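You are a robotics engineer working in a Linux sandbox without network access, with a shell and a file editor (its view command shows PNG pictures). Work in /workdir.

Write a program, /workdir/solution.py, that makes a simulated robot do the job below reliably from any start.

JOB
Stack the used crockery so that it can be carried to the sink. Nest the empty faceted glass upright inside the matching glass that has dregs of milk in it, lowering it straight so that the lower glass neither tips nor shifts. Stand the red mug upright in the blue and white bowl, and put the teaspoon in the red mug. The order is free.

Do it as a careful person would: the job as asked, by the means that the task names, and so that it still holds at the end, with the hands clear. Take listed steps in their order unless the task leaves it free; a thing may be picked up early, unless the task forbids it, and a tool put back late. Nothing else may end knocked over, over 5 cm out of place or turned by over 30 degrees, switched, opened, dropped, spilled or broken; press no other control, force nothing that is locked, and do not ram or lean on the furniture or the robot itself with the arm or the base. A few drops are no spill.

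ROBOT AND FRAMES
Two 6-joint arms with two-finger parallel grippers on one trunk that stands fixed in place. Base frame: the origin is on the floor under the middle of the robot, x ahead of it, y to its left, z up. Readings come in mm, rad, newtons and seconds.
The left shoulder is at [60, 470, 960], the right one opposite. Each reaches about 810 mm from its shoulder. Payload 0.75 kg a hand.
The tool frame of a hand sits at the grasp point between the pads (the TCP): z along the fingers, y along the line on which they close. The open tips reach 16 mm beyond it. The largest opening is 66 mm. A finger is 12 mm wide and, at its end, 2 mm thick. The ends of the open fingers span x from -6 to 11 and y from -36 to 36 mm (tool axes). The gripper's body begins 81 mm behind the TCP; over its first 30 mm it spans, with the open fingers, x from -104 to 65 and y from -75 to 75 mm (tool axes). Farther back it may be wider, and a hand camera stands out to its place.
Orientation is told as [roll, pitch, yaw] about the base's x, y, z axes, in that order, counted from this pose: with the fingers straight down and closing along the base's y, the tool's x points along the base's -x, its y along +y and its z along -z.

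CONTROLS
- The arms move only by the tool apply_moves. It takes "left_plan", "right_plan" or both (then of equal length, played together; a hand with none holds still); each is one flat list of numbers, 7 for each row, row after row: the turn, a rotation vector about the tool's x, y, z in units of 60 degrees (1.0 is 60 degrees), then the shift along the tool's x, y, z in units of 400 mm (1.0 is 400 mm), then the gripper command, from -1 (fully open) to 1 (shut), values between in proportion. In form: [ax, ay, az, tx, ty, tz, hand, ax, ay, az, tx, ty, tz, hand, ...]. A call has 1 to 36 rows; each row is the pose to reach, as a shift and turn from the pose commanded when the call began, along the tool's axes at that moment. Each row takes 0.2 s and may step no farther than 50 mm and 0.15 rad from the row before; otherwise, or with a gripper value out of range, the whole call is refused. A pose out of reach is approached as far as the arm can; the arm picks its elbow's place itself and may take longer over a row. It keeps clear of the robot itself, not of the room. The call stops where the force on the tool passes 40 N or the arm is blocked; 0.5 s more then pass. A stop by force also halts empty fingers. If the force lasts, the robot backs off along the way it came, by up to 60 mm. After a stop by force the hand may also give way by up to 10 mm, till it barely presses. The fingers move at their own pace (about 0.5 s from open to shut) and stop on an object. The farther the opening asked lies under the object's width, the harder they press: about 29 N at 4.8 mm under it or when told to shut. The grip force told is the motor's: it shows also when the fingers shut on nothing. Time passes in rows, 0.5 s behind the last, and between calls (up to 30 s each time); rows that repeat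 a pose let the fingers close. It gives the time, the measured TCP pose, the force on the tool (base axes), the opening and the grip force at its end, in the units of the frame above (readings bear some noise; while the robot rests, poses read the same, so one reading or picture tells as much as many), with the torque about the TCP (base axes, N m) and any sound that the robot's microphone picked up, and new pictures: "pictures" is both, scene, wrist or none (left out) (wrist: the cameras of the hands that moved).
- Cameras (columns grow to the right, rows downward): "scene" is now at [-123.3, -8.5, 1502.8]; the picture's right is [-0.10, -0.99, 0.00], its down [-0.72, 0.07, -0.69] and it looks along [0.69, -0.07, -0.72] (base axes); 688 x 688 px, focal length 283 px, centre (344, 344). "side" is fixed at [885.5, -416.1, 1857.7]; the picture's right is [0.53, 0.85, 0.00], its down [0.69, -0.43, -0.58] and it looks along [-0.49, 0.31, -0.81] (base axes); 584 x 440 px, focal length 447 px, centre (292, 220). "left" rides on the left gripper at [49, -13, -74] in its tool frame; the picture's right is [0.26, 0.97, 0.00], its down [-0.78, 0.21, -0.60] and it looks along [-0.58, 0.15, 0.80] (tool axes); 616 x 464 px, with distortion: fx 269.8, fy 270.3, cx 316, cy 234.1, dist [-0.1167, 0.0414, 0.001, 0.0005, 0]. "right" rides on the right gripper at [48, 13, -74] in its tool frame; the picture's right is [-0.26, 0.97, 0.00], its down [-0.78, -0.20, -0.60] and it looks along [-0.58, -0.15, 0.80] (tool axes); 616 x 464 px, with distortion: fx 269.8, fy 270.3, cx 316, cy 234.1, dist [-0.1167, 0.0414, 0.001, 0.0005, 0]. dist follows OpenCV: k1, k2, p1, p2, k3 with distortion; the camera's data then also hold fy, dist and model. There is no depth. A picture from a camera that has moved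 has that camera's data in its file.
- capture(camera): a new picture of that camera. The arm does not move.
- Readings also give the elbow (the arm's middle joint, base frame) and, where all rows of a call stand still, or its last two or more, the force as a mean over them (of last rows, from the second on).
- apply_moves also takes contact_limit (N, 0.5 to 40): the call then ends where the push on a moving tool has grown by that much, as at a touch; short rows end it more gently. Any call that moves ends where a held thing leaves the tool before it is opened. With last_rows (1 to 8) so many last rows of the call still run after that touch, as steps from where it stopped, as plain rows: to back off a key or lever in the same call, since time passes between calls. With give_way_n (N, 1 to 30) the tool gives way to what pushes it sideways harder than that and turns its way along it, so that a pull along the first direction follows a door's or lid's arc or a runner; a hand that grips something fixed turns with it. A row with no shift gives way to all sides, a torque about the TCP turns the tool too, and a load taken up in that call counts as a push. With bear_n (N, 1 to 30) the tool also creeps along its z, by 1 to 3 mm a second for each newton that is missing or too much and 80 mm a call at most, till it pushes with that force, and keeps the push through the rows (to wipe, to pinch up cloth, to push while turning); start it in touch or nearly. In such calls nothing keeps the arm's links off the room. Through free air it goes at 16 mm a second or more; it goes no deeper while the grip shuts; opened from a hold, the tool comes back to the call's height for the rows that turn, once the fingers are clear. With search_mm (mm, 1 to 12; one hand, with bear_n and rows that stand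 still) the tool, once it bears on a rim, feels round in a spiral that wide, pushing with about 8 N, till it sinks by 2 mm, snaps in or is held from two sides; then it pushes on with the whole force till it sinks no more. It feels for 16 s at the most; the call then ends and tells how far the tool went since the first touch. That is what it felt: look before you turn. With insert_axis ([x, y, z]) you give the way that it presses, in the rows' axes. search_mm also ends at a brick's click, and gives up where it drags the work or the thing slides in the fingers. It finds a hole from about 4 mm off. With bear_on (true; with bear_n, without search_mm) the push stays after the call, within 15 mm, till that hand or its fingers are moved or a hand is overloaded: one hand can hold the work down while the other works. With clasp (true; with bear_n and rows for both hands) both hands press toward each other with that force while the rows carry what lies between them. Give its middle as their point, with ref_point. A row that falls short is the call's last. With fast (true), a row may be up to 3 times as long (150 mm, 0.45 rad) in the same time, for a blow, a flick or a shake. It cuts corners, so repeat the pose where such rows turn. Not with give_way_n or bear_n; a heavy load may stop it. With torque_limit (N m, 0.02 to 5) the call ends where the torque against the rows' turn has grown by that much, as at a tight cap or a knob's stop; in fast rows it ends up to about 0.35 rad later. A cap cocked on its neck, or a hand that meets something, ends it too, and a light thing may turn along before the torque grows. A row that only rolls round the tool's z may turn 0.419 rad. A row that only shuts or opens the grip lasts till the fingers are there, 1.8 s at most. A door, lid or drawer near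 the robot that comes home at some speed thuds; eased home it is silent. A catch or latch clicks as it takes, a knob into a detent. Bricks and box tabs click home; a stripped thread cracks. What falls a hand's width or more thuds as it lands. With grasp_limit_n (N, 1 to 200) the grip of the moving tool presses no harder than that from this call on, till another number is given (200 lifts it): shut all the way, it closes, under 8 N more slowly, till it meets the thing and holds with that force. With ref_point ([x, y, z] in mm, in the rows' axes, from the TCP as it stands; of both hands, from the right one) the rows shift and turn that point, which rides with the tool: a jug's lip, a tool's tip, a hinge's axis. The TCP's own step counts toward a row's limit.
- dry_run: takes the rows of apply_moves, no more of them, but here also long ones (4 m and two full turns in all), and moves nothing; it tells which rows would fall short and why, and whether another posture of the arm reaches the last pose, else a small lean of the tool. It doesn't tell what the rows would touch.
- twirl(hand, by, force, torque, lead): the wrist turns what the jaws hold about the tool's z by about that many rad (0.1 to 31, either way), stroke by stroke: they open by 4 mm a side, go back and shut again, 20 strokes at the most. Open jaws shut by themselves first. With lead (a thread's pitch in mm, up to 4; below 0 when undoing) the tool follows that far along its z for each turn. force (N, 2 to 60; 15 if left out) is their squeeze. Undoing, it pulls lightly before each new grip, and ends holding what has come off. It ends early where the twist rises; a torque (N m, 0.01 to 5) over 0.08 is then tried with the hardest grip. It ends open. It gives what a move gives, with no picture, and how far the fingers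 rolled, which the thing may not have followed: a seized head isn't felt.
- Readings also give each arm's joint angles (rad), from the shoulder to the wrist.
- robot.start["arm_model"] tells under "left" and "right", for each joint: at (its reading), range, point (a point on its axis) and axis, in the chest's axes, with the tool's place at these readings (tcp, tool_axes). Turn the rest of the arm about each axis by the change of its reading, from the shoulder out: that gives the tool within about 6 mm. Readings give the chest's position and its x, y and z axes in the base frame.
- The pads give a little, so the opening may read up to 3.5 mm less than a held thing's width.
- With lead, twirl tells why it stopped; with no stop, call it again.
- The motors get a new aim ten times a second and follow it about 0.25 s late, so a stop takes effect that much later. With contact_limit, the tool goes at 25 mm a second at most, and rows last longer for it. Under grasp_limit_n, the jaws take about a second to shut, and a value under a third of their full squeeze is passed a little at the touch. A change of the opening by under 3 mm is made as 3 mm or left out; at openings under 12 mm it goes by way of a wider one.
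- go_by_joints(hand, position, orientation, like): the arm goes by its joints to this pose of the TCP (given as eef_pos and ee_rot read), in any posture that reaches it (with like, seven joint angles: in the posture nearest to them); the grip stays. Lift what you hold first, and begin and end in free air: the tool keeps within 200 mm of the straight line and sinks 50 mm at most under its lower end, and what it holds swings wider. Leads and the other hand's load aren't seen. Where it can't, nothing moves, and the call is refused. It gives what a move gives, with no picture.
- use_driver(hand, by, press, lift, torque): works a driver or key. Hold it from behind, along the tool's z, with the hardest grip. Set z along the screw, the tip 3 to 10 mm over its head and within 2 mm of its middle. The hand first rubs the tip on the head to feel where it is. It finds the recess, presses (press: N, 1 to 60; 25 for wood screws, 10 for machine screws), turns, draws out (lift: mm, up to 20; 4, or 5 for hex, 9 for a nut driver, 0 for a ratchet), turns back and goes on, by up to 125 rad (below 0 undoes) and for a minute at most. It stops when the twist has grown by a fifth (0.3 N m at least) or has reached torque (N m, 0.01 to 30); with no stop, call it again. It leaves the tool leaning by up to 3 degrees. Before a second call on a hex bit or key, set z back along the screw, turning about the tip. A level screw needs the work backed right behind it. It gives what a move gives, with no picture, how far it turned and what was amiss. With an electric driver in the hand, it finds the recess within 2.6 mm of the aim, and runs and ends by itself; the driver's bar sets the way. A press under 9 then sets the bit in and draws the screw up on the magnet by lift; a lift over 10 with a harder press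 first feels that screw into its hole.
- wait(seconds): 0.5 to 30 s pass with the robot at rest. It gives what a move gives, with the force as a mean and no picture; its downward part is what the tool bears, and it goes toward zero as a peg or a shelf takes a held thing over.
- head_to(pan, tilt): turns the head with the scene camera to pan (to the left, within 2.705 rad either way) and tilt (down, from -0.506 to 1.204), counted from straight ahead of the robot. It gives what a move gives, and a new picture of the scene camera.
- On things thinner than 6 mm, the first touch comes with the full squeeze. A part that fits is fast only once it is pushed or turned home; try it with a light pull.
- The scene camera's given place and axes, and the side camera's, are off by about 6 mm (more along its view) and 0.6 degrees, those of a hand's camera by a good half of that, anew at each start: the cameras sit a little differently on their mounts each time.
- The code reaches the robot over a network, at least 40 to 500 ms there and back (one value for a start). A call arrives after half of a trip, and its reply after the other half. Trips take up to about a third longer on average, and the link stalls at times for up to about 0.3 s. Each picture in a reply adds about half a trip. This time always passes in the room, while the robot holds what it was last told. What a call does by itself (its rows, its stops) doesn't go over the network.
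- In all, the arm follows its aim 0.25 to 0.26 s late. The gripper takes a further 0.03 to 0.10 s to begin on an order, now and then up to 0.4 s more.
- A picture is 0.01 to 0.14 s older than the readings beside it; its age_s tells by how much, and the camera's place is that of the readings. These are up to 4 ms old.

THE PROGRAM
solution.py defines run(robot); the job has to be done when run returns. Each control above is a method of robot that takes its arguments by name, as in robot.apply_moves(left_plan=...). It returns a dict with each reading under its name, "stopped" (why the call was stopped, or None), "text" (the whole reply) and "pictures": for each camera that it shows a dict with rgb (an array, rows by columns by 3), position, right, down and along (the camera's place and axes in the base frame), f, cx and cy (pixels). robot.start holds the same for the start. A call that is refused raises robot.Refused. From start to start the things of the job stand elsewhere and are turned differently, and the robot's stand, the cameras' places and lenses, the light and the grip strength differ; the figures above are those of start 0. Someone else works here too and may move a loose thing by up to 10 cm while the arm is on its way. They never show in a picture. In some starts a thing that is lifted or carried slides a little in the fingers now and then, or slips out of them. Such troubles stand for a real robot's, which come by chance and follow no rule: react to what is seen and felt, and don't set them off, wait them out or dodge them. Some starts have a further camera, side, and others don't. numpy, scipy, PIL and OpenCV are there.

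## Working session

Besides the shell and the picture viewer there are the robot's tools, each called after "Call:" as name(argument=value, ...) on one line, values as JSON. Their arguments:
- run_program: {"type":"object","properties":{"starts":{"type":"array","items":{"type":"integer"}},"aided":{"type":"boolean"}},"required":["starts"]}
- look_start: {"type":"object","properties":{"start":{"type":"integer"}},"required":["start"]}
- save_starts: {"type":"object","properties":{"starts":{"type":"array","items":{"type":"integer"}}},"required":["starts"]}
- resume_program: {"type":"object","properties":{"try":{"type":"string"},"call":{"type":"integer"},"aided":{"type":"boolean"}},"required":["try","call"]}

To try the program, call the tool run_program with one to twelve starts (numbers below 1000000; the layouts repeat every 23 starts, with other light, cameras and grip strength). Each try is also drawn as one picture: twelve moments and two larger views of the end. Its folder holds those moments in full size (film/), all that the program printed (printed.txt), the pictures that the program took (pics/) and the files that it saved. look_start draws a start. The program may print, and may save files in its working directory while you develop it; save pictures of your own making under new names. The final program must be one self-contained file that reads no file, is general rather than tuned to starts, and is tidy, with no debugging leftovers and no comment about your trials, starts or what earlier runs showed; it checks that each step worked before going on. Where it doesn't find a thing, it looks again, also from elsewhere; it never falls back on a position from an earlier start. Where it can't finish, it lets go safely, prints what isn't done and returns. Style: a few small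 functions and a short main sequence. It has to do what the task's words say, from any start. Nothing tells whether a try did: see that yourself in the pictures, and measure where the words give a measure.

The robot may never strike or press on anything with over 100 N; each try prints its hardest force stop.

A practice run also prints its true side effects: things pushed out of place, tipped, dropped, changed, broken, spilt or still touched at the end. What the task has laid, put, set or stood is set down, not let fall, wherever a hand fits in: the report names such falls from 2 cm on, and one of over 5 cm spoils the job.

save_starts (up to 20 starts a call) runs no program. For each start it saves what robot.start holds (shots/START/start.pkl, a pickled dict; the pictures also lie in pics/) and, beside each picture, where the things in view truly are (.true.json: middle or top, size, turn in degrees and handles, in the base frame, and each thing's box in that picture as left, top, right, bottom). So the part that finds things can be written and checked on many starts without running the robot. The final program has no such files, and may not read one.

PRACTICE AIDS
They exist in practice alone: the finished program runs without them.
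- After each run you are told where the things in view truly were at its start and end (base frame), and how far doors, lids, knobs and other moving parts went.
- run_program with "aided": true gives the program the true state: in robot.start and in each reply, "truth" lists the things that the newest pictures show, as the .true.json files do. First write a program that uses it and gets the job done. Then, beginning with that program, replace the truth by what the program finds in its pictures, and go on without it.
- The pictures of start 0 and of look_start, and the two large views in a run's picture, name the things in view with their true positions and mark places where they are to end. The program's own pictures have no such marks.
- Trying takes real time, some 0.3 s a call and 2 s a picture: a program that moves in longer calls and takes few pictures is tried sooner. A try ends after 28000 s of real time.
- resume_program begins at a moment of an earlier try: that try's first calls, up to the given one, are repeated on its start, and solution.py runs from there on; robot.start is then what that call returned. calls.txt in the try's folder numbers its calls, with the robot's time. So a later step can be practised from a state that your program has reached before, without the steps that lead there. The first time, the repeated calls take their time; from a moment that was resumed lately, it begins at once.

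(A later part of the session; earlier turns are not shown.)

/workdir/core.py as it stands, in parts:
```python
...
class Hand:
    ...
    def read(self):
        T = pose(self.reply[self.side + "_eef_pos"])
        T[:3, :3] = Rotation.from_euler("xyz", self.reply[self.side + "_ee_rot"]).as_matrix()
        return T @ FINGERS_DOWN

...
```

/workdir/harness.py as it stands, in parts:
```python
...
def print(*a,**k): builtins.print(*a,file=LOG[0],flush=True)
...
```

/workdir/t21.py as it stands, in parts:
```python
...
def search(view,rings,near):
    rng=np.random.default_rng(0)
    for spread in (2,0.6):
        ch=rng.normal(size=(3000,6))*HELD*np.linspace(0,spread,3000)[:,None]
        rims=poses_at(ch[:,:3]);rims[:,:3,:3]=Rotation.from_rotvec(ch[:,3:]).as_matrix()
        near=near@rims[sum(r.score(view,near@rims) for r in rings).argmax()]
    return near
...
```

```bash
cd /workdir; cat src/f_plan.py src/g_job.py
```

```text
# ---------------------------------------------------------------- planning

HAND_BALLS = np.array([(3.5, side * y, z, radius) for side in (1, -1) for y, z, radius in
                       ((20, -10, 10), (25, -30, 17), (29, -50, 24), (55, -85, 28))]
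                      + [(0, 0, -85, 28), (49, 0, -80, 22), (-50, 0, -110, 35), (-85, 0, -112, 33),
                         (0, 0, -150, 45), (0, 0, -200, 45)])
TOO_TIGHT = 10.0  # The cost of a pose that is taken only where there is no other way.


def offsets(points, things):
    """How far each point lies beside and above each of the upright posts that enclose the things."""
    apart = points[..., None, :] - np.concatenate([carry(thing.pose, thing.posts[:, :3]) for thing in things])
    radii = np.concatenate([thing.posts[:, 3] for thing in things])
    return np.hypot(apart[..., 0], apart[..., 1]) - radii, apart[..., 2]


def clearance(points, things):
    """How far each point is from the nearest of the things."""
    return np.hypot(*np.maximum(offsets(points, things), 0)).min(-1)


def headroom(balls, T, things, margin, spare=0):
    """How far balls that ride on a pose have to rise to pass over the counter, and with so much to
    spare over all things within a margin."""
    points, radii = carry(T, balls[:, :3]), balls[:, 3:]
    aside, above = offsets(points, things)
    return (radii - np.where(aside < radii + margin, above - spare, points[:, 2:] - COUNTER)).max()


def as_balls(points):
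    return np.c_[points, np.zeros(len(points))]


def hover_height(thing, goal, others):
    """From how far over a goal a thing has to come down straight."""
    return 14 + headroom(as_balls(thing.outline()), goal, others, 10)


def pose_costs(hand, poses, others, rise=0):
    """How awkward it is for the hand to come down by this rise to each pose; infinite if it cannot."""
    room = np.min([hand.room(poses), hand.room(raised(poses, max(rise, 28))),
                   hand.room(hand.within_reach(raised(poses, 110))) + 0.1], 0)
    balls = HAND_BALLS[:, :3] @ poses[:, :3, :3].swapaxes(1, 2) + poses[:, None, :3, 3]
    gap = (np.minimum(clearance(balls, others), balls[..., 2] - COUNTER + 5) - HAND_BALLS[:, 3]).min(1)
    cost = np.interp(room, (-0.12, 0.1, 0.3), (5, 0.8, 0)) + np.maximum(20 - gap, 0) / 10
    return np.where((room < -0.12) | (gap < 0), np.inf, cost + TOO_TIGHT * ((room < 0.03) | (gap < 4)))


def best_goal(hand, goals, others):
    """The pose among these to which the hand brings its load most easily."""
    tools = goals @ inv(hand.hold)
    costs = pose_costs(hand, tools, others, hover_height(hand.load, goals[0], others))
    if costs.min() == np.inf:
        raise Trouble(f"the {hand.side} hand cannot bring the {hand.load.name} where it is to go")
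    return goals[np.argmin(costs + 0.2 * abs(hand.survey.joints(tools) - hand.joints).max(1))]


def plan(kitchen, thing, target):
    """The hand and grasp for a thing, and if it has to be taken anew on its way, the stopovers for that."""
    others, seats = kitchen.others(thing), thing.seats(target)
    ways = [(hand, grasp, cost) for hand in kitchen.hands for cost, grasp in thing.grasps(hand.side)]

    def costs(poses, rise=0):
        return np.array([cost / 2 + pose_costs(hand, poses @ grasp, others, rise) for hand, grasp, cost in ways])

    take, leave = costs(thing.pose[None]), costs(seats, hover_height(thing, seats[0], others)).min(1, keepdims=True)
    if (direct := take + leave).min() >= TOO_TIGHT and len(places := kitchen.free_places(thing)):
        stop = costs(places)
        relayed = take + stop + (stop + leave).min(0) + norm((places - thing.pose)[:, :3, 3], axis=1) / 200
        if relayed.min() < direct.min():
            best = relayed.min(1).argmin()
            return *ways[best][:2], places[relayed[best] < relayed.min() + 0.5]
    if direct.min() == np.inf:
        raise Trouble(f"no hand can take the {thing.name} where it stands")
    return *ways[direct.argmin()][:2], None


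# ---------------------------------------------------------------- the job

class Kitchen:
    """The hands, and what is known of the counter and the things on it."""

    def __init__(self, robot, things):
        self.robot, self.things = robot, things
        self.edge = find_edge(View(robot.head_to(pan=0.0, tilt=0.8)["pictures"]["scene"]))
        self.hands = [Hand(robot, side, self.edge) for side in ("left", "right")]

    def others(self, thing):
        return [other for other in self.things if other is not thing and other.pose is not None]

    def hand_near(self, point, liked=None):
        """The hand to look at a point with; the other one gets out of its way."""
        nearest = min(self.hands, key=lambda hand: norm(point - shoulder(hand.side)))
        hand = liked if liked and norm(point - shoulder(liked.side)) < 700 else nearest
        self.make_way_for(hand)
        return hand

    def make_way_for(self, hand):
        for other in self.hands:
            if other is not hand:
                other.park()

    def overview(self):
        """The head camera's view, with the empty hands out of its way."""
        self.make_way_for(next((hand for hand in self.hands if hand.load), None))
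        return View(self.robot.capture(camera="scene")["pictures"]["scene"])

    def spot(self, view, thing):
        """Poses along the counter at which this view may show a thing, the likeliest first."""
        for other in self.others(thing) if isinstance(thing, Spoon) else ():
            view.hide(carry(other.pose, other.outline() * 1.2))
        middle = np.array([self.edge + thing.strip / 2, 0, COUNTER + thing.height])
        return thing.candidates(view, middle, (thing.strip / 2, 600))[:3]

    def get_bearings(self):
        """Spot all things roughly, and have each hand learn its true geometry."""
        view = self.overview()
        for thing in self.things:
            thing.pose = next(iter(self.spot(view, thing)), None)
        return all(hand.calibrate() for hand in self.hands)

    def guesses(self, thing):
        """Points round which to look for a thing: its last place, then ever less likely ones."""
        if thing.pose is not None:
            yield thing.pose[:3, 3]
        yield from (T[:3, 3] for T in self.spot(self.overview(), thing))
        for ahead, y in itertools.product(range(70, thing.strip - 80, 140), range(-500, 501, 200)):
            yield np.array([self.edge + ahead, y, COUNTER + thing.height])

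    def free_places(self, thing):
        """Poses in which a thing could stand on the counter, well clear of the others."""
        points = level_grid((self.edge + 130, 0), (80, 400), COUNTER + thing.height, 40)
        places = (poses_at(points.reshape(-1, 1, 3)) @ turns(30)).reshape(-1, 4, 4)
        outlines = np.array([carry(T, thing.outline()) for T in places])
        on_strip = (abs(outlines[..., 0] - self.edge - 130) < 105).all(1)
        return places[on_strip & (clearance(outlines, self.others(thing)).min(1) > 30)]


def refind(view, thing, doubt=STANDING):
    """Whether the view shows a thing close to where it was, and if so, take its exact pose."""
    if (found := thing.measure(view, thing.pose, doubt)) is not None:
        thing.pose = found
    return found is not None


def locate(kitchen, thing, liked):
    """Find a thing with an empty hand's camera and measure it from close by; gives that hand and its view."""
    for guess, spin in zip(kitchen.guesses(thing), itertools.cycle((0, 0.7, 0, -0.7))):
        hand = kitchen.hand_near(guess, liked)
        hand.swing(hand.lookout(guess, 200, spin))
        wide = hand.look()
        for near in thing.candidates(wide, guess, 130)[:3]:
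            near = thing.measure(wide, near)
            if near is None or near[0, 3] > kitchen.edge + thing.strip or not thing.looks_right(wide, near):
                continue
            hand.swing(hand.lookout(near[:3, 3], 130, 1.2 if hand.side == "right" else -1.2))
            close = hand.look()
            if (found := thing.measure(close, near)) is not None:
                thing.pose = thing.turned([wide, close], found)
                return hand, close
    raise Trouble(f"the {thing.name} is nowhere to be seen")


def pick_up(hand, thing, grasp):
    """Come down on a thing while watching it, take it, and see that it comes along."""
    for move, height in ((hand.swing, 95), (hand.slide, 50)):
        move(hand.within_reach(raised(thing.pose @ grasp, height)))
        if not refind(hand.look(), thing, CLOSE_BY):
            raise Trouble(f"the {thing.name} is no longer where it was")
    hand.grip(AJAR)
    hand.settle(raised(thing.pose @ grasp, 28))
    if (short := hand.lower(raised(thing.pose @ grasp, -thing.sink)) - thing.sink) > 8:
        raise Trouble(f"the fingers do not get round the {thing.name}")
    hand.grip(0)
    hand.load, hand.hold = thing, inv(raised(grasp, short))
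    hand.slide(raised(hand.tool, 15), 3)
    hand.look()


def carry_to(kitchen, hand, goal):
    """Carry the load to over a goal: low over the counter till something stands near its way, and
    from there so high that it passes even if it slides down in the fingers."""
    balls = np.r_[HAND_BALLS, as_balls(carry(hand.hold, hand.load.outline()))]
    path, floor, others = [hand.tool], hand.lowest(hand.tool), kitchen.others(hand.load)
    for T in hand.route(goal @ inv(hand.hold)):
        margin = min(12 + 0.3 * norm(((T - path[0]) @ hand.hold)[:2, 3]), 50)
        needed = 22 + hand.lowest(T) + headroom(balls, T, others, margin, spare=20)
        while floor < needed - 2:
            floor = min(floor + 25, needed)
            path.append(hand.at_height(path[-1], floor))
        path.append(hand.at_height(T, floor))
    hand.follow(path[1:])


def hover(kitchen, hand, goals):
    """Bring the load over the easiest of these goals, anew if it slides in the fingers on the way;
    gives that goal and the view from there."""
    for _ in range(3):
        hold, goal = hand.hold, best_goal(hand, goals, kitchen.others(hand.load))
        carry_to(kitchen, hand, goal)
        view = hand.look()
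        if norm(turn_of(hand.hold @ inv(hold))) < 3 * DEG:
            return goal, view
    raise Trouble(f"the {hand.load.name} keeps sliding in the fingers")


def set_down(kitchen, hand, goal, leeway):
    """Lower the load straight till it is borne, let go if that is at about the goal, and withdraw."""
    thing, target = hand.load, goal @ inv(hand.hold)
    hand.settle(hand.within_reach(raised(target, hover_height(thing, goal, kitchen.others(thing)))))
    if hand.lower(raised(target, -thing.depth)) - thing.depth > leeway:
        raise Trouble(f"the {thing.name} does not come to rest where it should")
    thing.pose = goal
    withdraw(hand)


def withdraw(hand):
    hand.let_go()
    hand.slide(raised(hand.tool, 25), 5)
    hand.slide(hand.lifted(hand.tool, CLEAR_OF_ALL))
    hand.grip(WIDE_OPEN)


def put(kitchen, thing, target):
    """Put a thing into its target, or at least nearer to it; tells whether it is in."""
    recover(kitchen)
    saw_target, view = locate(kitchen, target, None)
    if thing.is_in(view, target):
        return True
    saw_thing, _ = locate(kitchen, thing, saw_target)
    hand, grasp, stopovers = plan(kitchen, thing, target)
    if hand is not saw_target and stopovers is None:
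        _, view = locate(kitchen, target, hand)
    if hand is not saw_thing:
        locate(kitchen, thing, hand)
    kitchen.make_way_for(hand)
    pick_up(hand, thing, grasp)
    if stopovers is not None:
        set_down(kitchen, hand, hover(kitchen, hand, stopovers)[0], thing.leeway)
        return False
    refind(view, target)  # The hand has since learnt better from where it took that view.
    seat, view = hover(kitchen, hand, thing.seats(target))
    if target.has_moved(view):
        raise Trouble(f"the {target.name} is no longer where it was")
    set_down(kitchen, hand, seat, thing.leeway)
    hand.swing(hand.lookout(target.pose[:3, 3], 160))
    refind(view := hand.look(), target)
    return thing.is_in(view, target)


def recover(kitchen):
    """After trouble, put back what is still held and bring the hands clear."""
    for hand in kitchen.hands:
        if thing := hand.load:
            carry_to(kitchen, hand, thing.pose)
            set_down(kitchen, hand, thing.pose, 35)
        if hand.opening < WIDE_OPEN or hand.lowest(hand.tool) < CLEAR_OF_ALL - 10:
            withdraw(hand)
    return True


def persist(tries, step, *arguments):
    """Repeat a step till it tells that it worked; tells whether it did."""
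    for _ in range(tries):
        try:
            if step(*arguments):
                return True
        except Trouble as trouble:
            print(f"Trouble: {trouble}.")
    return False


def run(robot):
    glass = Vessel("empty glass", (GLASS_RIM, GLASS_LEDGE, GLASS_FLOOR), (90, 117), pinch=21, depth=-3)
    milk_glass = Vessel("glass with milk", (GLASS_RIM, GLASS_LEDGE), (90,), milk=True)
    mug = Vessel("red mug", (MUG_RIM, MUG_FLOOR), (95, 109), tint=RED, handle=True, pinch=27, depth=14)
    bowl = Vessel("bowl", (BOWL_RIM,), (68,), tint=BLUE)
    spoon = Spoon()
    kitchen = Kitchen(robot, [bowl, mug, milk_glass, glass, spoon])
    persist(2, kitchen.get_bearings)
    for thing, target in ((glass, milk_glass), (mug, bowl), (spoon, mug)):
        if not persist(7, put, kitchen, thing, target):
            print(f"Not done: the {thing.name} is not in the {target.name}.")
    persist(3, recover, kitchen)
    kitchen.make_way_for(None)
```

```bash
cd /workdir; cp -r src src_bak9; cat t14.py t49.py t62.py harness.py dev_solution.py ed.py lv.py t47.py
```

```text
from harness import *
from core import *
from t12 import truth
import time
class R: pass
def things():
    return dict(bowl=Vessel('bowl',(BOWL_RIM,),(68,),tint=BLUE),mug=Vessel('red mug',(MUG_RIM,MUG_FLOOR),(95,109),tint=RED,handle=True,pinch=27,depth=14),milk=Vessel('glass with milk',(GLASS_RIM,GLASS_LEDGE),(90,),milk=True),glass=Vessel('empty glass',(GLASS_RIM,GLASS_LEDGE,GLASS_FLOOR),(90,117),pinch=21,depth=-3),spoon=Spoon())
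def setup(s):
    r=R();r.start=pickle.load(open(f'shots/{s}/start.pkl','rb'));T=truth(s)
    K=things();k=Kitchen.__new__(Kitchen);k.things=list(K.values());k.edge=find_edge(View(r.start['pictures']['scene']));k.hands=[Hand(r,x,k.edge) for x in('left','right')]
    for n,t in K.items():
        c=centre(T[n]);c[2]=920+t.height;t.pose=pose(c)@turn_z(T[n]['yaw']*DEG if n in('mug','spoon') else 0)
    return k,K
if __name__=='__main__':
  for s in (map(int,sys.argv[1:]) if sys.argv[1:] else range(23)):
    k,K=setup(s);t0=time.time();out=[]
    for a,b in(('glass','milk'),('mug','bowl'),('spoon','mug')):
        th=K[a];oth=k.others(th)
        for n in range(4):
            try: h,g,stop=plan(k,th,K[b])
            except Trouble as e: out.append(f'{a} NONE');th.pose=th.seats(K[b])[0];break
            G=th.pose@g;h.load,h.hold=th,inv(g);goal=best_goal(h,th.seats(K[b]) if stop is None else stop,oth);E=goal@g;h.load=None
            out.append(f'{a} {h.side[0]} t{np.arcsin(G[2,0])/DEG:.0f}{"/%.0f neck"%(np.arcsin(G[2,1])/DEG) if a=="spoon" and carry(g,(3.5,0,16))[0]>-20 else " x%.0f"%carry(g,(3.5,0,16))[0] if a=="spoon" else ""} e{h.survey.joints(G)[2]:.1f}>{h.survey.joints(raised(E,hover_height(th,goal,oth)))[2]:.1f} c{pose_costs(h,G[None],oth)[0]:.1f}>{pose_costs(h,E[None],oth)[0]:.1f}'+(f' RELAY{goal[:2,3].round()}' if stop is not None else ''));th.pose=goal
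            if stop is None: break
    print(s,int(k.edge),' | '.join(out),round(time.time()-t0,1))
# planner coverage under displacement
import os;os.environ['OMP_NUM_THREADS']='1';os.environ['OPENBLAS_NUM_THREADS']='1'
from t14 import *
from multiprocessing import Pool
cv2.setNumThreads(1)
def job(a):
    s,name,seed=a
    rng=np.random.default_rng(seed*100+s);k,K=setup(s)
    pair={'glass':0,'milk':0,'mug':1,'bowl':1,'spoon':2}[name];out=[];tight=False
    for i,(a,b) in enumerate((('glass','milk'),('mug','bowl'),('spoon','mug'))):
        th=K[a]
        if i==pair:
            t=K[name];p0=t.pose
            for _ in range(100):
                r=rng.uniform(40,100);an=rng.uniform(0,6.28)
                t.pose=pose((r*np.cos(an),r*np.sin(an),0))@p0@turn_z(rng.normal()*.3)
                O=carry(t.pose,t.outline())
                if O[:,0].min()>k.edge+10 and O[:,0].max()<k.edge+300 and clearance(O*(1,1,0),k.others(t)).min()>15: break
            info=(t.pose[:2,3].round().tolist(),round(heading(t.pose[:,0])/DEG))
        for n in range(4):
            try: h,g,stop=plan(k,th,K[b])
            except Trouble as e: return (s,name,seed,'NONE',a,n,info if i>=pair else None)
            h.load,h.hold=th,inv(g);goal=best_goal(h,th.seats(K[b]) if stop is None else stop,k.others(th));h.load=None
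            if max(pose_costs(h,np.array([th.pose@g,goal@g]),k.others(th)))>=10: tight=True
            th.pose=goal
            if stop is None: break
        else: return (s,name,seed,'LOOP',a,n,info if i>=pair else None)
        out.append(n)
    return (s,name,seed,'tight' if tight else 'ok',out,info)
if __name__=='__main__':
    t0=time.time()
    jobs=[(s,n,seed) for n in sys.argv[2:] for s in range(23) for seed in range(int(sys.argv[1]))]
    with Pool(os.cpu_count()) as p: R=p.map(job,jobs,1)
    for n in sys.argv[2:]:
        r=[x for x in R if x[1]==n];print(n,'fail',sum(x[3]!='ok' for x in r),'of',len(r),'relays',np.mean([x[4] for x in r if x[3]=='ok'],0)*100)
        for x in r:
            if x[3]!='ok': print('   ',x)
    print(time.time()-t0)
import glob,re
from harness import *
from core import *
# every loaded move that ended in a loss
for run in [r.split('/')[1] for a in sys.argv[1:] for r in sorted(glob.glob(f'runs/{a}*/log.pkl'))]:
    D=pickle.load(open(f'runs/{run}/log.pkl','rb'));M=D['moves']
    for i,(n,name,k,r) in enumerate(M):
        if r.get('stopped') and 'left the tool' in r['stopped']:
            side='left' if 'left_plan' in k else 'right'
            held=[c for c in D['calls'] if c[0]=='held' and D['views'][c[2]]['call']<=n]
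            j=max(j for j in range(i) if M[j][1]=='apply_moves');p=M[j][3]
            c=held[-1];v=D['views'][c[2]];T=c[4] if c[4] is not None else c[3];g=inv(T)@v['tool']
            row=int(re.search(r'row (\d+)',r['stopped']).group(1))
            d=np.array(r[side+'_eef_pos'])-p[side+'_eef_pos']
            print(run,n,c[1],'row',row,'of',len(k[side+'_plan'])//7,'moved',d,'gap',p[side+'_finger_gap'],r[side+'_finger_gap'],'F',p[side+'_gripper_force'],r[side+'_gripper_force'],'tilt',round(np.arcsin(g[2,0])/DEG),'tipdepth',carry(g,(3.5,0,16))[2].round(),'thud' if 'thud' in str(r) else '')
import pickle,sys,numpy as np,traceback,time,cv2
np.set_printoptions(suppress=True,precision=1,linewidth=220)
import core
DEG=core.DEG
import builtins
LOG=[None]
def print(*a,**k): builtins.print(*a,file=LOG[0],flush=True)
class Wrap:
    def __init__(s,robot):
        s._r=robot;s.log=[];s.start=robot.start;s.Refused=robot.Refused;s.last=robot.start;s.n=0;s.tr={};s.pic=None;s.t=0;s.note(robot.start)
    def note(s,r):
        s.t=r.get('time',s.t)
        for n in set(t['name'] for t in r.get('truth',[])): s.tr[n]=sorted([t for t in r['truth'] if t['name']==n and 'centre' in t],key=lambda t:-t['centre'][1])
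        s.now=[t for t in r.get('truth',[]) if t['name'] in NAMES.values()]
    def __getattr__(s,n):
        f=getattr(s._r,n)
        def g(**k):
            r=f(**k);s.n+=1;s.last=r;s.note(r)
            s.log.append((s.n,n,{a:np.float32(b) if 'plan' in a else b for a,b in k.items()},{a:b for a,b in r.items() if a not in('pictures','text')}))
            if r.get('pictures'): s.pic=list(r['pictures'].values())[0]
            if r.get('stopped'): print('   STOP',s.n,r['stopped'][:200])
            for l in r['text'].split('\n'):
                if 'sound' in l or 'heard' in l: print('   SOUND',s.n,l)
            return r
        return g
NAMES={'empty glass':'faceted glass','glass with milk':'faceted glass','red mug':'mug','bowl':'cereal bowl','teaspoon':'teaspoon'}
def centre(t):
    c=np.array(t['centre'],float)
    if t['name']=='mug': c[:2]-=19*np.array([np.cos(t['yaw']*DEG),np.sin(t['yaw']*DEG)])
    c[2]+=t['size'][2]/2*(-1 if t['name']=='teaspoon' else 1);return c
def desc(T): return 'None' if T is None else f'{T[:3,3]} yaw {core.heading(T[:,0])/DEG:.0f} tilt {np.arccos(min(1,T[2,2]))/DEG:.1f}'
def moved_stat(th,v):
    ring,level=(core.MILK,core.MILK_LEVEL) if th.milk else (th.ring,th.pose[2,3])
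    c=np.clip(ring.contrast(v,core.poses_at(core.level_grid(th.pose[:2,3],6,level,1))[:,:,None],core.spokes(90)),-.3,1)
    s=np.nansum(.2-c,-1);i=np.unravel_index(s.argmin(),s.shape)
    return f'sum {s.min():.1f} seen {np.isfinite(c[i]).sum()} at {np.array(i)-6}'
def wrap(fn):
    def run(robot):
        LOG[0]=open('log.txt','w');core.print=lambda *a:(print(*a),builtins.print(f'c{w.n}',*a))
        w=Wrap(robot);views=[];calls=[];t0=time.time()
        def tru(thing,T):
            ts=[t for t in w.now if t['name']==NAMES[thing.name]]
            if not ts or T is None: return ''
            t=min(ts,key=lambda t:core.norm(centre(t)-T[:3,3]));return f'| err {T[:3,3]-centre(t)} true yaw {t["yaw"]} tilt {t["tilt"]}'
        def patch(o,n,after=None,before=None):
            f=getattr(o,n)
            def g(*a,**k):
                if before: before(*a,**k)
                r=f(*a,**k)
                if after: after(r,*a,**k)
                return r
            setattr(o,n,g)
        def hv(v,pic,tool,mount,gap):
            v.k=len(views);views.append(dict(pic={**pic,'rgb':cv2.imencode('.jpg',pic['rgb'],[cv2.IMWRITE_JPEG_QUALITY,97,cv2.IMWRITE_JPEG_SAMPLING_FACTOR,cv2.IMWRITE_JPEG_SAMPLING_FACTOR_444])[1]},tool=tool,mount=mount,gap=gap,truth=w.now,call=w.n))
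        patch(core,'hand_view',hv)
        last={}
        patch(core,'fit_rim',lambda r,*a:last.update(a=r[1]))
        patch(core,'sharpness',lambda r,*a:last.update(a=r[r.sum(1).argmax()].min()))
        for cls in(core.Vessel,core.Spoon):
            def after(r,th,v,near,*a):
                calls.append(('measure',th.name,v.k,near,r))
                print(f' v{v.k} c{w.n} {th.name}: a={last.get("a",0):.2f}',desc(r),'' if r is None else f'd {(r-near)[:3,3]}',tru(th,r if r is not None else near))
            patch(cls,'measure',after)
            def after(r,th,v,tool,hold,gap):
                T=None if r is None else tool@r
                calls.append(('held',th.name,v.k,tool@hold,T))
                print(f' v{v.k} c{w.n} HELD {th.name}: a={last.get("a",0):.2f}',desc(T),'' if r is None else f'hold {r[:3,3]} chg {core.difference(r,hold)*(1,1,1,57,57,57)}',tru(th,T if r is not None else tool@hold))
            patch(cls,'measure_held',after)
            patch(cls,'turned',lambda r,th,*a:print('  located',th.name,desc(r),tru(th,r)))
            patch(cls,'is_in',lambda r,th,*a:print(f'  IS_IN v{a[0].k}',th.name,r,round(float(last.get('a',0)),2),desc(th.pose),r and [(t['name'][:5],*map(int,t['centre']),t['tilt']) for t in w.now]))
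        steps=[]
        low={}
        def sent(r,h,aims):
            if 'T' in low:
                d=core.difference(h.tool,low['T']);steps.append(f'{(h.aim-low["T"])[2,3]:.0f}:{d[2]:.1f}/{h.reply[h.side+"_contact_force"][2]:.0f}');low['d']=d
        patch(core.Hand,'send',sent)
        def lowered(r,h,T): print(f'   lower c{w.n} left {r:.1f} gap {h.gap} off',low['d'][:2],' '.join(steps[:1]+['..']+steps[1:][-6:]));low.clear()
        patch(core.Hand,'lower',lowered,before=lambda h,T:(steps.clear(),low.update(T=T)))
        patch(core.Hand,'settle',lambda r,h,T:core.norm(core.difference(h.tool,T)*(1,1,.5,80,80,40))>2 and print(f'   settle c{w.n} off',core.difference(h.tool,T)*(1,1,1,57,57,57)))
        patch(core.Hand,'calibrate',lambda r,h:print('calib',h.side,len(h.survey.views),h.survey.errors[:6]/DEG,(h.survey.mount-h.told_mount)[:3,3]))
        patch(core.Hand,'let_go',before=lambda h:print('  let go',h.gap,h.load and desc(h.tool@h.hold)))
        patch(core,'carry_to',lambda r,k,h,g:print(f'  carried c{w.n} t{w.t:.0f} lowest',round(h.lowest(h.tool)-920),'off',(h.tool@h.hold-g)[:2,3],h.joints))
        patch(core,'plan',lambda r,k,th,t:print(f'PLAN t{w.t:.0f}',th.name,r[0].side,'tilt',round(np.arcsin(r[1][2,0])/DEG),r[0].survey.joints(th.pose@r[1]),'relay' if r[2] is not None else '',r[0].survey.errors[:6]/DEG,r[0].survey.errors[6:9],len(r[0].survey.matches)))
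        patch(core.Vessel,'has_moved',lambda r,th,v:(calls.append(('moved',th.name,v.k,th.pose,None)),print(f'  MOVED? v{v.k}',th.name,r,moved_stat(th,v))))
        patch(core.Kitchen,'spot',lambda r,k,v,th:print('overview',th.name,[T[:2,3].round() for T in r]))
        try: fn(w)
        finally:
            print('END t',w.t,'calls',w.n,'real',round(time.time()-t0))
            pickle.dump(dict(views=views,calls=calls,moves=w.log),open('log.pkl','wb'))
    return run
__all__=[n for n in dir() if n!='print' and n[0]!='_']+['load','sheet','label','ortho']
def load(run):
    import glob
    D=pickle.load(open((glob.glob(f'/workdir/runs/{run}/log.pkl') or glob.glob(f'/workdir/runs/{run}*/log.pkl'))[0],'rb'))
    class L:
        calls=D['calls'];moves=D.get('moves');raw=D['views']
        def __len__(s): return len(D['views'])
        def __getitem__(s,k):
            d=D['views'][k];pic={**d['pic'],'rgb':cv2.imdecode(d['pic']['rgb'],1)}
            v=core.hand_view(pic,d['tool'],d['mount'],d['gap']);v.rgb=pic['rgb'];v.tool=d['tool'];v.truth=d['truth'];v.gap=d['gap'];v.k=k;return v
    return L()
def sheet(ims,path='/workdir/v/a.png',n=3,size=None):
    ims=[np.ascontiguousarray(np.clip(i,0,255).astype(np.uint8)) for i in ims]
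    size=size or ims[0].shape[1::-1]
    ims=[cv2.resize(i,size,interpolation=cv2.INTER_AREA if i.shape[1]>size[0] else cv2.INTER_CUBIC) for i in ims]
    while len(ims)%n: ims.append(ims[0]*0)
    cv2.imwrite(path,np.vstack([np.hstack(ims[i:i+n]) for i in range(0,len(ims),n)])[:,:,::-1])
def label(im,t):
    im=np.ascontiguousarray(np.clip(im,0,255).astype(np.uint8));cv2.putText(im,str(t),(8,24),0,.8,(255,255,0),2);return im
def ortho(v,P): return np.nan_to_num(np.exp(v.sample(P,np.eye(3)))-10)
import sys; sys.path.insert(0,'/workdir')
import harness, core
run = harness.wrap(core.run)
def sub(p,a,b):
    s=open(p).read();assert s.count(a)==1,(p,a,s.count(a));open(p,'w').write(s.replace(a,b))
A,B,C,D,E,F,G=['/workdir/src/'+n+'.py' for n in('a_geom','b_view','c_find','d_things','e_hand','f_plan','g_job')]
import sys
from harness import *
from core import *
V=load(sys.argv[1]);idx=[int(a) for a in sys.argv[2:]] or range(len(V))
R={'empty glass':40.2,'glass with milk':40.2,'red mug':37.3,'bowl':73}
ims=[]
for k in idx:
    v=V[k];im=np.clip(v.rgb*1.3,0,255).astype(np.uint8)
    for n,name,j,near,r in V.calls:
        if j==k:
            P=spokes(30)*R[name] if name in R else spoon_edges()[0].reshape(-1,3)[::2]
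            for u in v.pixels(carry(near if r is None else r,P)): cv2.circle(im,tuple(np.clip(u,-99,999).astype(int)),2,(255,0,255) if r is None else (0,255,0),-1)
    ims.append(label(im,k))
n=len(idx)
sheet(ims,n=3 if n<10 else 4 if n<17 else 6,size=(616,464) if n<10 else (462,348) if n<17 else (308,232))
import sys
from harness import *
from core import *
V=load(sys.argv[1])
for m in V.moves:
    if int(sys.argv[2])<=m[0]<=int(sys.argv[3]):
        r=m[3]
        side='left' if 'left_plan' in m[2] else 'right'
        print(m[0],m[1],r.get('time'),r.get(side+'_eef_pos'),r.get(side+'_finger_gap'),r.get(side+'_gripper_force'),r.get(side+'_contact_force'),r.get('stopped'))
        if len(sys.argv)>4 and side+'_plan' in m[2]:
            P=m[2][side+'_plan'].reshape(-1,7);print((P*[60,60,60,400,400,400,1]))
```

```bash
cd /workdir; nproc; python t62.py 013 014 015 016 017 018; python t14.py 2>&1 | cut -c1-260
```

```text
2
013_start1 44 empty glass row 17 of 22 moved [  30.  -128.3  102.8] gap 3.3 0.0 F 21.0 16.5 tilt 10 tipdepth -15.0 
013_start1 333 red mug row 8 of 23 moved [-18.6  30.6  28.2] gap 3.7 0.0 F 20.7 16.8 tilt 1 tipdepth -15.0 
013_start7 60 empty glass row 6 of 24 moved [-2.  -5.1 31.6] gap 2.4 0.0 F 32.9 25.5 tilt 0 tipdepth -15.0 
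013_start7 157 red mug row 14 of 33 moved [-32.1  90.1  49.8] gap 5.6 0.0 F 32.9 25.3 tilt 45 tipdepth -8.0 
016_start1 43 empty glass row 15 of 22 moved [  31.4 -115.2  118.1] gap 3.7 0.0 F 21.2 16.8 tilt 10 tipdepth -21.0 
016_start1 391 teaspoon row 14 of 36 moved [ 11.2  34.6 109.9] gap 8.1 0.0 F 21.3 16.1 tilt -10 tipdepth -1.0 
016_start1 424 teaspoon row 7 of 14 moved [  2.1  -3.8 100.1] gap 4.8 0.0 F 20.9 14.8 tilt 25 tipdepth 0.0 
016_start15 92 empty glass row 11 of 21 moved [ 30.9 -39.6  85.5] gap 5.1 0.0 F 32.1 24.5 tilt 28 tipdepth -16.0 
016_start65 104 red mug row 9 of 29 moved [-3.4 51.1 54.1] gap 6.8 0.0 F 33.6 25.4 tilt 37 tipdepth -17.0 
016_start69 252 teaspoon row 21 of 36 moved [-54.5 131.1 159.6] gap 8.2 0.0 F 30.7 24.0 tilt -40 tipdepth 3.0 thud
017_start69 104 red mug row 11 of 29 moved [-18.3  56.4  68.8] gap 6.7 0.0 F 31.0 24.4 tilt 47 tipdepth -10.0 
017_start81 213 teaspoon row 7 of 34 moved [ 4.8  8.9 62.7] gap 7.0 0.0 F 24.3 19.1 tilt -35 tipdepth 2.0 
017_start83 92 red mug row 8 of 22 moved [-1.  30.6 66.2] gap 6.9 0.0 F 23.8 18.8 tilt 27 tipdepth -22.0 
017_start87 155 teaspoon row 8 of 34 moved [22.3 43.9 49. ] gap 6.9 0.0 F 32.8 25.4 tilt -30 tipdepth 3.0 
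018_start91 352 teaspoon row 6 of 33 moved [ 5.3  3.1 64.3] gap 7.0 0.0 F 25.0 18.9 tilt -35 tipdepth 2.0 
018_start92 101 red mug row 5 of 36 moved [-2.9  3.5 35.9] gap 5.0 0.0 F 20.7 16.4 tilt 63 tipdepth 0.0 
018_start92 142 red mug row 36 of 36 moved [-70.5 267.  107.4] gap 3.6 0.0 F 20.9 16.1 tilt 52 tipdepth 3.0 
018_start92 172 red mug row 6 of 9 moved [  0.7   0.1 102.9] gap 4.3 0.0 F 20.8 16.5 tilt 10 tipdepth -27.0 
018_start93 92 red mug row 11 of 23 moved [-29.4  49.2  84.5] gap 3.7 0.0 F 21.1 16.5 tilt 1 tipdepth -26.0 
018_start95 93 red mug row 6 of 27 moved [-3.6 33.1 37. ] gap 6.6 0.0 F 20.0 15.9 tilt 29 tipdepth -19.0 
018_start96 93 red mug row 10 of 26 moved [ 4.8 92.6 46.4] gap 7.2 0.0 F 28.1 22.1 tilt 27 tipdepth -23.0 
018_start96 122 red mug row 14 of 26 moved [ 2.  93.4 96.1] gap 5.8 0.0 F 28.4 22.3 tilt 18 tipdepth -24.0 
0 387 glass r t20 e1.1>1.2 c0.7>0.0 | mug l t50 e1.0>1.3 c0.7>0.0 | spoon r t-40 x-30 e1.2>0.9 c0.3>2.2 RELAY[517.   0.] | spoon l t-40 x-30 e0.9>1.1 c2.2>0.2 2.3
1 237 glass r t10 e1.1>1.2 c0.7>0.0 | mug l t-0 e1.5>1.8 c0.0>0.0 | spoon l t-20 x-30 e2.0>2.0 c0.0>0.9 1.2
2 378 glass r t10 e1.3>1.5 c0.4>0.0 | mug l t20 e1.5>1.4 c0.0>0.0 | spoon l t-35 x-30 e1.4>1.3 c0.1>0.3 1.2
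3 321 glass r t20 e1.0>1.3 c0.7>0.0 | mug l t30 e1.4>1.8 c0.0>0.0 | spoon l t-20 x-30 e1.3>1.5 c0.2>0.9 1.2
4 282 glass r t-0 e1.5>1.3 c0.0>0.0 | mug l t30 e1.4>1.7 c0.0>0.0 | spoon l t-35 x-30 e2.1>1.4 c0.1>0.3 1.1
5 390 glass r t10 e1.4>1.3 c0.4>0.0 | mug l t40 e1.4>1.4 c0.0>0.0 | spoon l t-35 x-30 e1.5>1.2 c0.1>0.3 1.1
6 321 glass r t-0 e1.5>1.3 c0.0>0.0 | mug l t30 e1.4>1.5 c0.0>0.0 | spoon l t-5 x-30 e1.4>1.5 c0.0>1.6 1.1
7 387 glass r t10 e1.1>1.4 c0.7>0.0 | mug l t50 e1.0>1.5 c0.8>0.0 | spoon r t25 x-30 e1.4>1.2 c0.0>0.2 RELAY[437. -80.] | spoon l t-40 x-30 e1.0>1.1 c0.9>0.2 2.4
8 288 glass r t-0 e1.5>1.4 c0.0>0.0 | mug l t30 e1.1>1.5 c0.7>0.0 | spoon l t-35 x-30 e2.1>1.3 c0.1>0.3 1.2
9 327 glass r t20 e1.6>1.2 c0.0>0.0 | mug l t30 e1.1>1.6 c0.7>0.0 | spoon l t-10 x-30 e1.5>1.6 c0.0>1.3 1.1
10 279 glass r t10 e1.1>1.4 c0.7>0.0 | mug l t30 e1.1>1.7 c0.7>0.0 | spoon l t-30 x-30 e1.0>1.7 c0.8>0.5 1.1
11 336 glass r t10 e1.4>1.5 c0.0>0.0 | mug l t30 e1.5>1.7 c0.0>0.0 | spoon l t-40 x-30 e1.3>1.4 c0.2>0.2 1.1
12 327 glass r t20 e1.5>0.9 c0.0>0.7 | mug l t40 e1.4>1.5 c0.0>0.0 | spoon l t-30 x-30 e1.9>1.4 c0.0>0.5 1.1
13 327 glass r t10 e1.5>1.2 c0.0>0.0 | mug l t30 e1.4>1.4 c0.0>0.0 | spoon l t5 x-48 e1.0>1.6 c0.7>0.9 1.1
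14 330 glass r t20 e1.2>1.2 c0.7>0.0 | mug l t30 e1.4>1.5 c0.0>0.0 | spoon l t-15 x-30 e1.0>1.5 c0.7>1.1 1.1
15 387 glass r t30 e1.5>1.1 c0.0>0.3 | mug l t50 e1.0>1.6 c1.1>0.0 | spoon l t5/15 neck e1.0>1.0 c0.8>1.6 RELAY[517. 120.] | spoon l t-35 x-30 e1.5>1.2 c0.1>0.3 2.4
16 336 glass r t20 e1.4>0.9 c0.0>0.7 | mug l t30 e1.5>1.3 c0.0>0.0 | spoon l t-5/0 neck e1.3>1.0 c0.1>0.7 RELAY[386.  80.] | spoon l t-20 x-30 e1.6>1.3 c0.0>0.9 2.4
17 330 glass r t30 e1.0>1.3 c0.7>0.0 | mug l t30 e1.1>1.6 c0.7>0.0 | spoon r t-30 x-30 e1.1>0.9 c0.7>0.8 RELAY[460.   0.] | spoon l t-35 x-30 e1.1>1.4 c0.8>0.3 2.3
18 273 glass r t10 e1.1>1.3 c0.7>0.0 | mug l t30 e1.4>1.4 c0.0>0.0 | spoon l t-35 x-30 e2.2>1.5 c0.1>0.3 1.1
19 387 glass r t30 e1.4>1.2 c0.0>0.0 | mug l t40 e1.1>1.3 c0.7>0.0 | spoon l t-5 x-30 e1.0>1.2 c0.7>1.6 1.1
20 276 glass r t-0 e1.7>1.3 c0.0>0.0 | mug l t20 e1.3>1.5 c0.3>0.0 | spoon r t-40 x-30 e1.5>1.3 c0.2>0.2 RELAY[406.   0.] | spoon l t-40 x-30 e1.3>1.4 c0.2>0.2 2.3
21 378 glass r t10 e1.0>1.2 c0.7>0.0 | mug l t30 e1.4>1.5 c0.0>0.0 | spoon l t-25 x-30 e1.0>1.5 c0.9>0.7 1.1
22 264 glass r t-0 e1.8>1.4 c0.0>0.0 | mug r t60 e1.9>1.1 c0.0>0.4 | spoon r t-10 x-30 e1.7>1.0 c0.0>1.9 1.1
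```

```bash
cd /workdir; cat > t63.py <<'E'
import glob,re,sys
for f in [r for a in sys.argv[2:] for r in sorted(glob.glob(f'runs/{a}*/log.txt'))]:
    L=open(f).read().split('\n')
    for i,l in enumerate(L):
        if l.startswith('PLAN') and sys.argv[1] in l:
            t=re.search(r'(left|right) tilt (-?\d+)',l);out=[f.split('/')[1],t.group(1)[0],t.group(2)]
            for m in L[i+1:]:
                if m.startswith('PLAN'):break
                if 'lower c' in m and len(out)==3: out.append('short '+m.split()[3])
                if 'HELD' in m:
                    g=re.search(r'chg (\[.*?\])',m);tt=re.search(r'tilt ([\d.]+)',m);out.append((g.group(1)+' t'+tt.group(1)) if g else 'None')
                if 'let go' in m: out.append('gap '+m.split()[2]);break
                if 'Trouble' in m: out.append(m[9:50]);break
            print(*out)
E
python t63.py mug 016 017 018 | sort -k3 -n | sed 's/  */ /g' | cut -c1-190
```

```text
016_start1 l 0 short 0.6 [ 0.3 0.4 2.6 -2.2 -1. -2.5] t3.0 [ 0.1 -0.1 3.2 -0.6 0.5 0.6] t0.8 gap 4.1
018_start93 l 0 short -1.1 [ 0.2 2.3 0.7 -0.2 -0.4 0.2] t0.7 [ 0.2 -0.6 6.1 -1. -0.7 -0.2] t1.2 gap 3.7
018_start93 l 0 short 0.9 [ 1.3 1. 0.9 -1. -1. 0.2] t1.2 the red mug is not between the fingers.
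018_start92 l 10 short -0.8 None the red mug does not show in the hand.
016_start71 l 20 short 1.4 [-2.2 -1.8 -0.1 1.3 2.6 0.3] t2.7 [-0.2 -0.5 -0.9 0.9 1.2 -0.2] t1.0 gap 6.1
017_start83 l 20 short 0.6 [-3.4 1.2 1.5 -2. 3.2 -2.4] t4.1 [ 0.6 -0.5 1.4 0.2 8.3 -0.6] t8.1 [-0.1 0.1 -0.1 0.1 0.3 0.7] t0.8 gap 5.1
017_start86 l 20 short -1.1 [-2.5 2.3 -0.9 0.8 2.2 -1.5] t1.2 [ 0.2 0.1 -0.3 -0.4 -0.2 0.7] t0.4 gap 6.2
018_start89 l 20 short 0.1 [-1.9 1.3 0.7 -1.2 2.3 1.2] t2.1 [ 0.4 -0. -0.2 -0.4 0.5 0.3] t0.7 gap 5.4
018_start94 l 20 short -2.3 [-2.9 -2.6 -0.9 -0.2 2.9 2.4] t2.4 [-0.2 -0.4 -0.6 0.1 0.4 0. ] t0.3 gap 5.6
018_start96 l 20 short 0.1 [-3. 1.1 1.4 -2.7 2. 1.9] t2.7 the red mug is not between the fingers.
016_start7 l 30 short 0.3 [-3.5 1.5 0.1 -2. 2. 1.3] t2.4 [ 0.2 0.1 -0.2 -0.6 -0.3 0.9] t0.7 gap 6.8
016_start72 l 30 short 1.1 [-2.5 1.9 2.3 0.2 0.7 -1.7] t1.0 [ 0. 0.2 -0.2 0. -0.2 -0.1] t0.6 gap 6.2
016_start73 l 30 short -0.9 [-4.1 2.6 -0.9 -1.8 3. 2.6] t2.7 [ 0.2 0.2 -0.4 0.2 -0.2 -0.6] t0.8 gap 7.5
016_start75 l 30 short -1.8 [-3.2 2.5 -0.4 0.2 4. 0.2] t3.4 [ 0.1 0.2 -0.4 0.1 -0.1 -0.1] t0.2 gap 5.3
016_start75 l 30 short 0.5 [-3.2 1.6 0.7 -0.2 0.8 -1.1] t1.4 [ 0.1 0.3 -0.5 -0.1 -0. -0.2] t0.2 the red mug does not come to rest where i
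016_start75 l 30 the red mug is no longer where it was.
016_start77 l 30 short 1.4 [-1.5 3.1 0.4 0.6 0.1 0.6] t1.2 [-0. 0.2 -0.6 -0.4 -0.2 -0.1] t0.1 gap 5.8
017_start72 l 30 short -2.4 [-4. 2.2 1.3 0.4 3. -2.1] t2.5 [-0.2 0.2 -0.4 -0.1 0.1 0.2] t0.6 gap 6.2
017_start78 l 30 short -0.5 [-3.8 1.6 1.2 -0.3 0.9 -0.8] t1.9 [ 0.3 0.1 -0.2 -1. -0.3 1.6] t0.9 gap 6.9
017_start79 l 30 short -1.3 [-4.4 3. -1.7 -0.2 5.7 -0.6] t5.4 [-0. -0.1 -0.2 -0.4 -0.3 -0.3] t1.0 gap 5.9
017_start80 l 30 short 0.9 [-3.4 1.9 0.7 0. 0.6 -1.2] t1.3 [ 0.1 0.2 -0.3 -0.3 -0.1 0.1] t0.4 gap 6.7
017_start82 l 30 short 0.6 [-2.1 3. -0.3 0.1 1.3 0.6] t1.0 [-0.1 0.2 -0.4 0.1 -0.1 -0.4] t0.3 gap 6.1
017_start83 l 30 short 1.4 [-3.5 2.2 -0.2 -3.1 3.2 1.8] t3.8 the red mug is not between the fingers.
017_start85 l 30 short 0.0 [-3.4 2. 1.1 -2.2 1.8 2.4] t1.5 [ 0. 0.1 -0.3 0.4 -0.2 -1.2] t1.0 gap 6.8
017_start87 l 30 short 0.2 [-4.3 2.4 -1.3 0.7 2. -3. ] t2.1 [ 0.2 0.3 -0.4 -0.2 -0. -0.4] t0.9 gap 7.2
018_start90 l 30 short -1.3 [-4.3 2.6 -1.2 -0.8 2.6 0.7] t2.1 [-0.1 0.4 -0.8 -0.1 0.2 0.1] t0.1 gap 7.6
018_start95 l 30 short 0.9 [-3.2 1.7 2.8 -2. 1. 0.7] t1.6 the red mug is not between the fingers.
018_start95 l 30 short 0.9 [-5.5 0.2 4.4 -4.5 4.4 -3.9] t7.1 [ 0.3 -0.1 0.1 0.1 -0.1 -0.4] t1.2 gap 5.9
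018_start96 l 30 short -0.6 [-4.5 1.8 -0.6 -1.8 2.8 1.2] t2.4 the red mug is not between the fingers.
018_start97 l 30 short 0.4 [-2.3 3.1 -0.4 0.4 2. 0.8] t2.2 [ 0. 0. -0.4 -0.3 -0.2 -0. ] t0.8 gap 5.9
018_start98 l 30 short 0.6 [-1.6 3.1 -0.1 0.5 1.1 0.5] t0.6 [ 0. 0.2 -0.5 -0.7 -0.1 1. ] t0.5 gap 5.9
016_start65 l 40 short 1.1 [-4. 2.2 1.5 -1.2 2.9 -0.1] t3.6 the red mug is not between the fingers.
016_start65 l 40 short 1.1 [-5.1 1.5 1. -2.9 3.2 1.7] t2.8 [ 1.4 -0.7 3.1 -2.5 7.8 1.1] t8.2 [-0.8 0.1 1.1 0.9 2.6 0. ] t2.7 gap 4.4
016_start74 l 40 short 1.4 [-3.6 3.2 -0.3 -2.7 3.9 2.7] t3.5 [-0. -0.1 0. 1.5 -0.1 -2.3] t0.7 gap 6.7
017_start69 l 40 short 2.4 [-4.1 2.2 1.2 -3.3 1.7 2.5] t2.0 [ 1.4 -0.8 3.1 0.7 11.4 -1.8] t11.2 [ 0.1 -0.6 0.4 -1.2 -0.5 -0.1] t1.1 gap 5.4
017_start81 l 40 short 1.2 [-3.4 3.7 -4.3 4.7 1.2 0.2] t4.1 [-0.1 -0.1 0.3 -0.4 0. -0.5] t0.5 gap 7.7
017_start81 l 40 the red mug is no longer where it was.
018_start88 l 40 short 1.5 [-6.4 0.9 3.8 -6. 5.8 -1.9] t8.2 [1.6 0.4 2.8 3.2 8.2 2.5] t9.4 [-0.3 0. 0.1 0.3 0.3 0.1] t0.4 gap 4.2
016_start15 l 50 short 4.0 [-1.8 2. 3.7 0.9 4. -1.7] t4.0 [-0.7 0.6 -1.7 -0.3 2.4 0.3] t2.7 gap 5.4
016_start69 l 50 short 2.5 [-2.8 1.2 4.6 -2.2 11.7 1.4] t11.9 [-1. -0.7 2.7 -1.3 0.5 -0.8] t1.7 gap 5.1
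016_start7 l 50 short 2.6 [-7.9 2.7 11.3 0.4 0.4 0.2] t0.3 [-2.8 1.2 -4.3 1.3 10. -0.9] t9.9 [-1.5 0.5 -0.5 1.4 5.3 1.7] t6.0 [-1.2 1. 0.9 6.2 3.4 -0.6] t5.9 the red mug keeps sliding in the
016_start76 l 50 short 5.8 [-2.1 1.5 3.9 -4.1 4.9 2.2] t4.7 [ 0.3 -0.7 0.9 -1. -0.6 -0.5] t0.9 gap 5.7
017_start69 l 50 short 4.8 [-3.7 2.1 2. -1.1 3. -0.5] t2.5 the red mug is not between the fingers.
017_start84 l 50 short 5.4 [-2.1 2.8 2.1 0.2 6.9 -1.8] t6.7 [-0.7 -0.8 2.7 -2.8 2.6 -0.8] t3.7 [-0.1 0.1 -0.1 0.2 0.2 0.1] t0.3 gap 5.1
018_start92 l 50 short 3.5 [-11.2 3.3 14.4 -1.4 -2.1 -1. ] t1.4 the red mug is not between the fingers.
018_start99 l 50 short 5.4 [-1.9 2.8 1.7 1.7 6.6 -2.1] t5.8 [-0. -0.3 -0.2 -0.1 -0.1 -0.8] t0.5 gap 6.3
018_start91 r 60 short 8.1 the fingers do not get round the red mug.
018_start91 r 60 short 8.1 the fingers do not get round the red mug.
018_start91 r 60 short 8.3 the fingers do not get round the red mug.
018_start91 r 60 short 8.4 the fingers do not get round the red mug.
018_start91 r 60 short 8.5 the fingers do not get round the red mug.
018_start91 r 60 short 8.8 the fingers do not get round the red mug.
018_start91 r 60 short 8.8 the fingers do not get round the red mug.
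018_start92 l 60 short 8.0 [-3.2 0.9 10.3 -7.1 -2.8 -0.7] t5.5 the red mug is not between the fingers.
```

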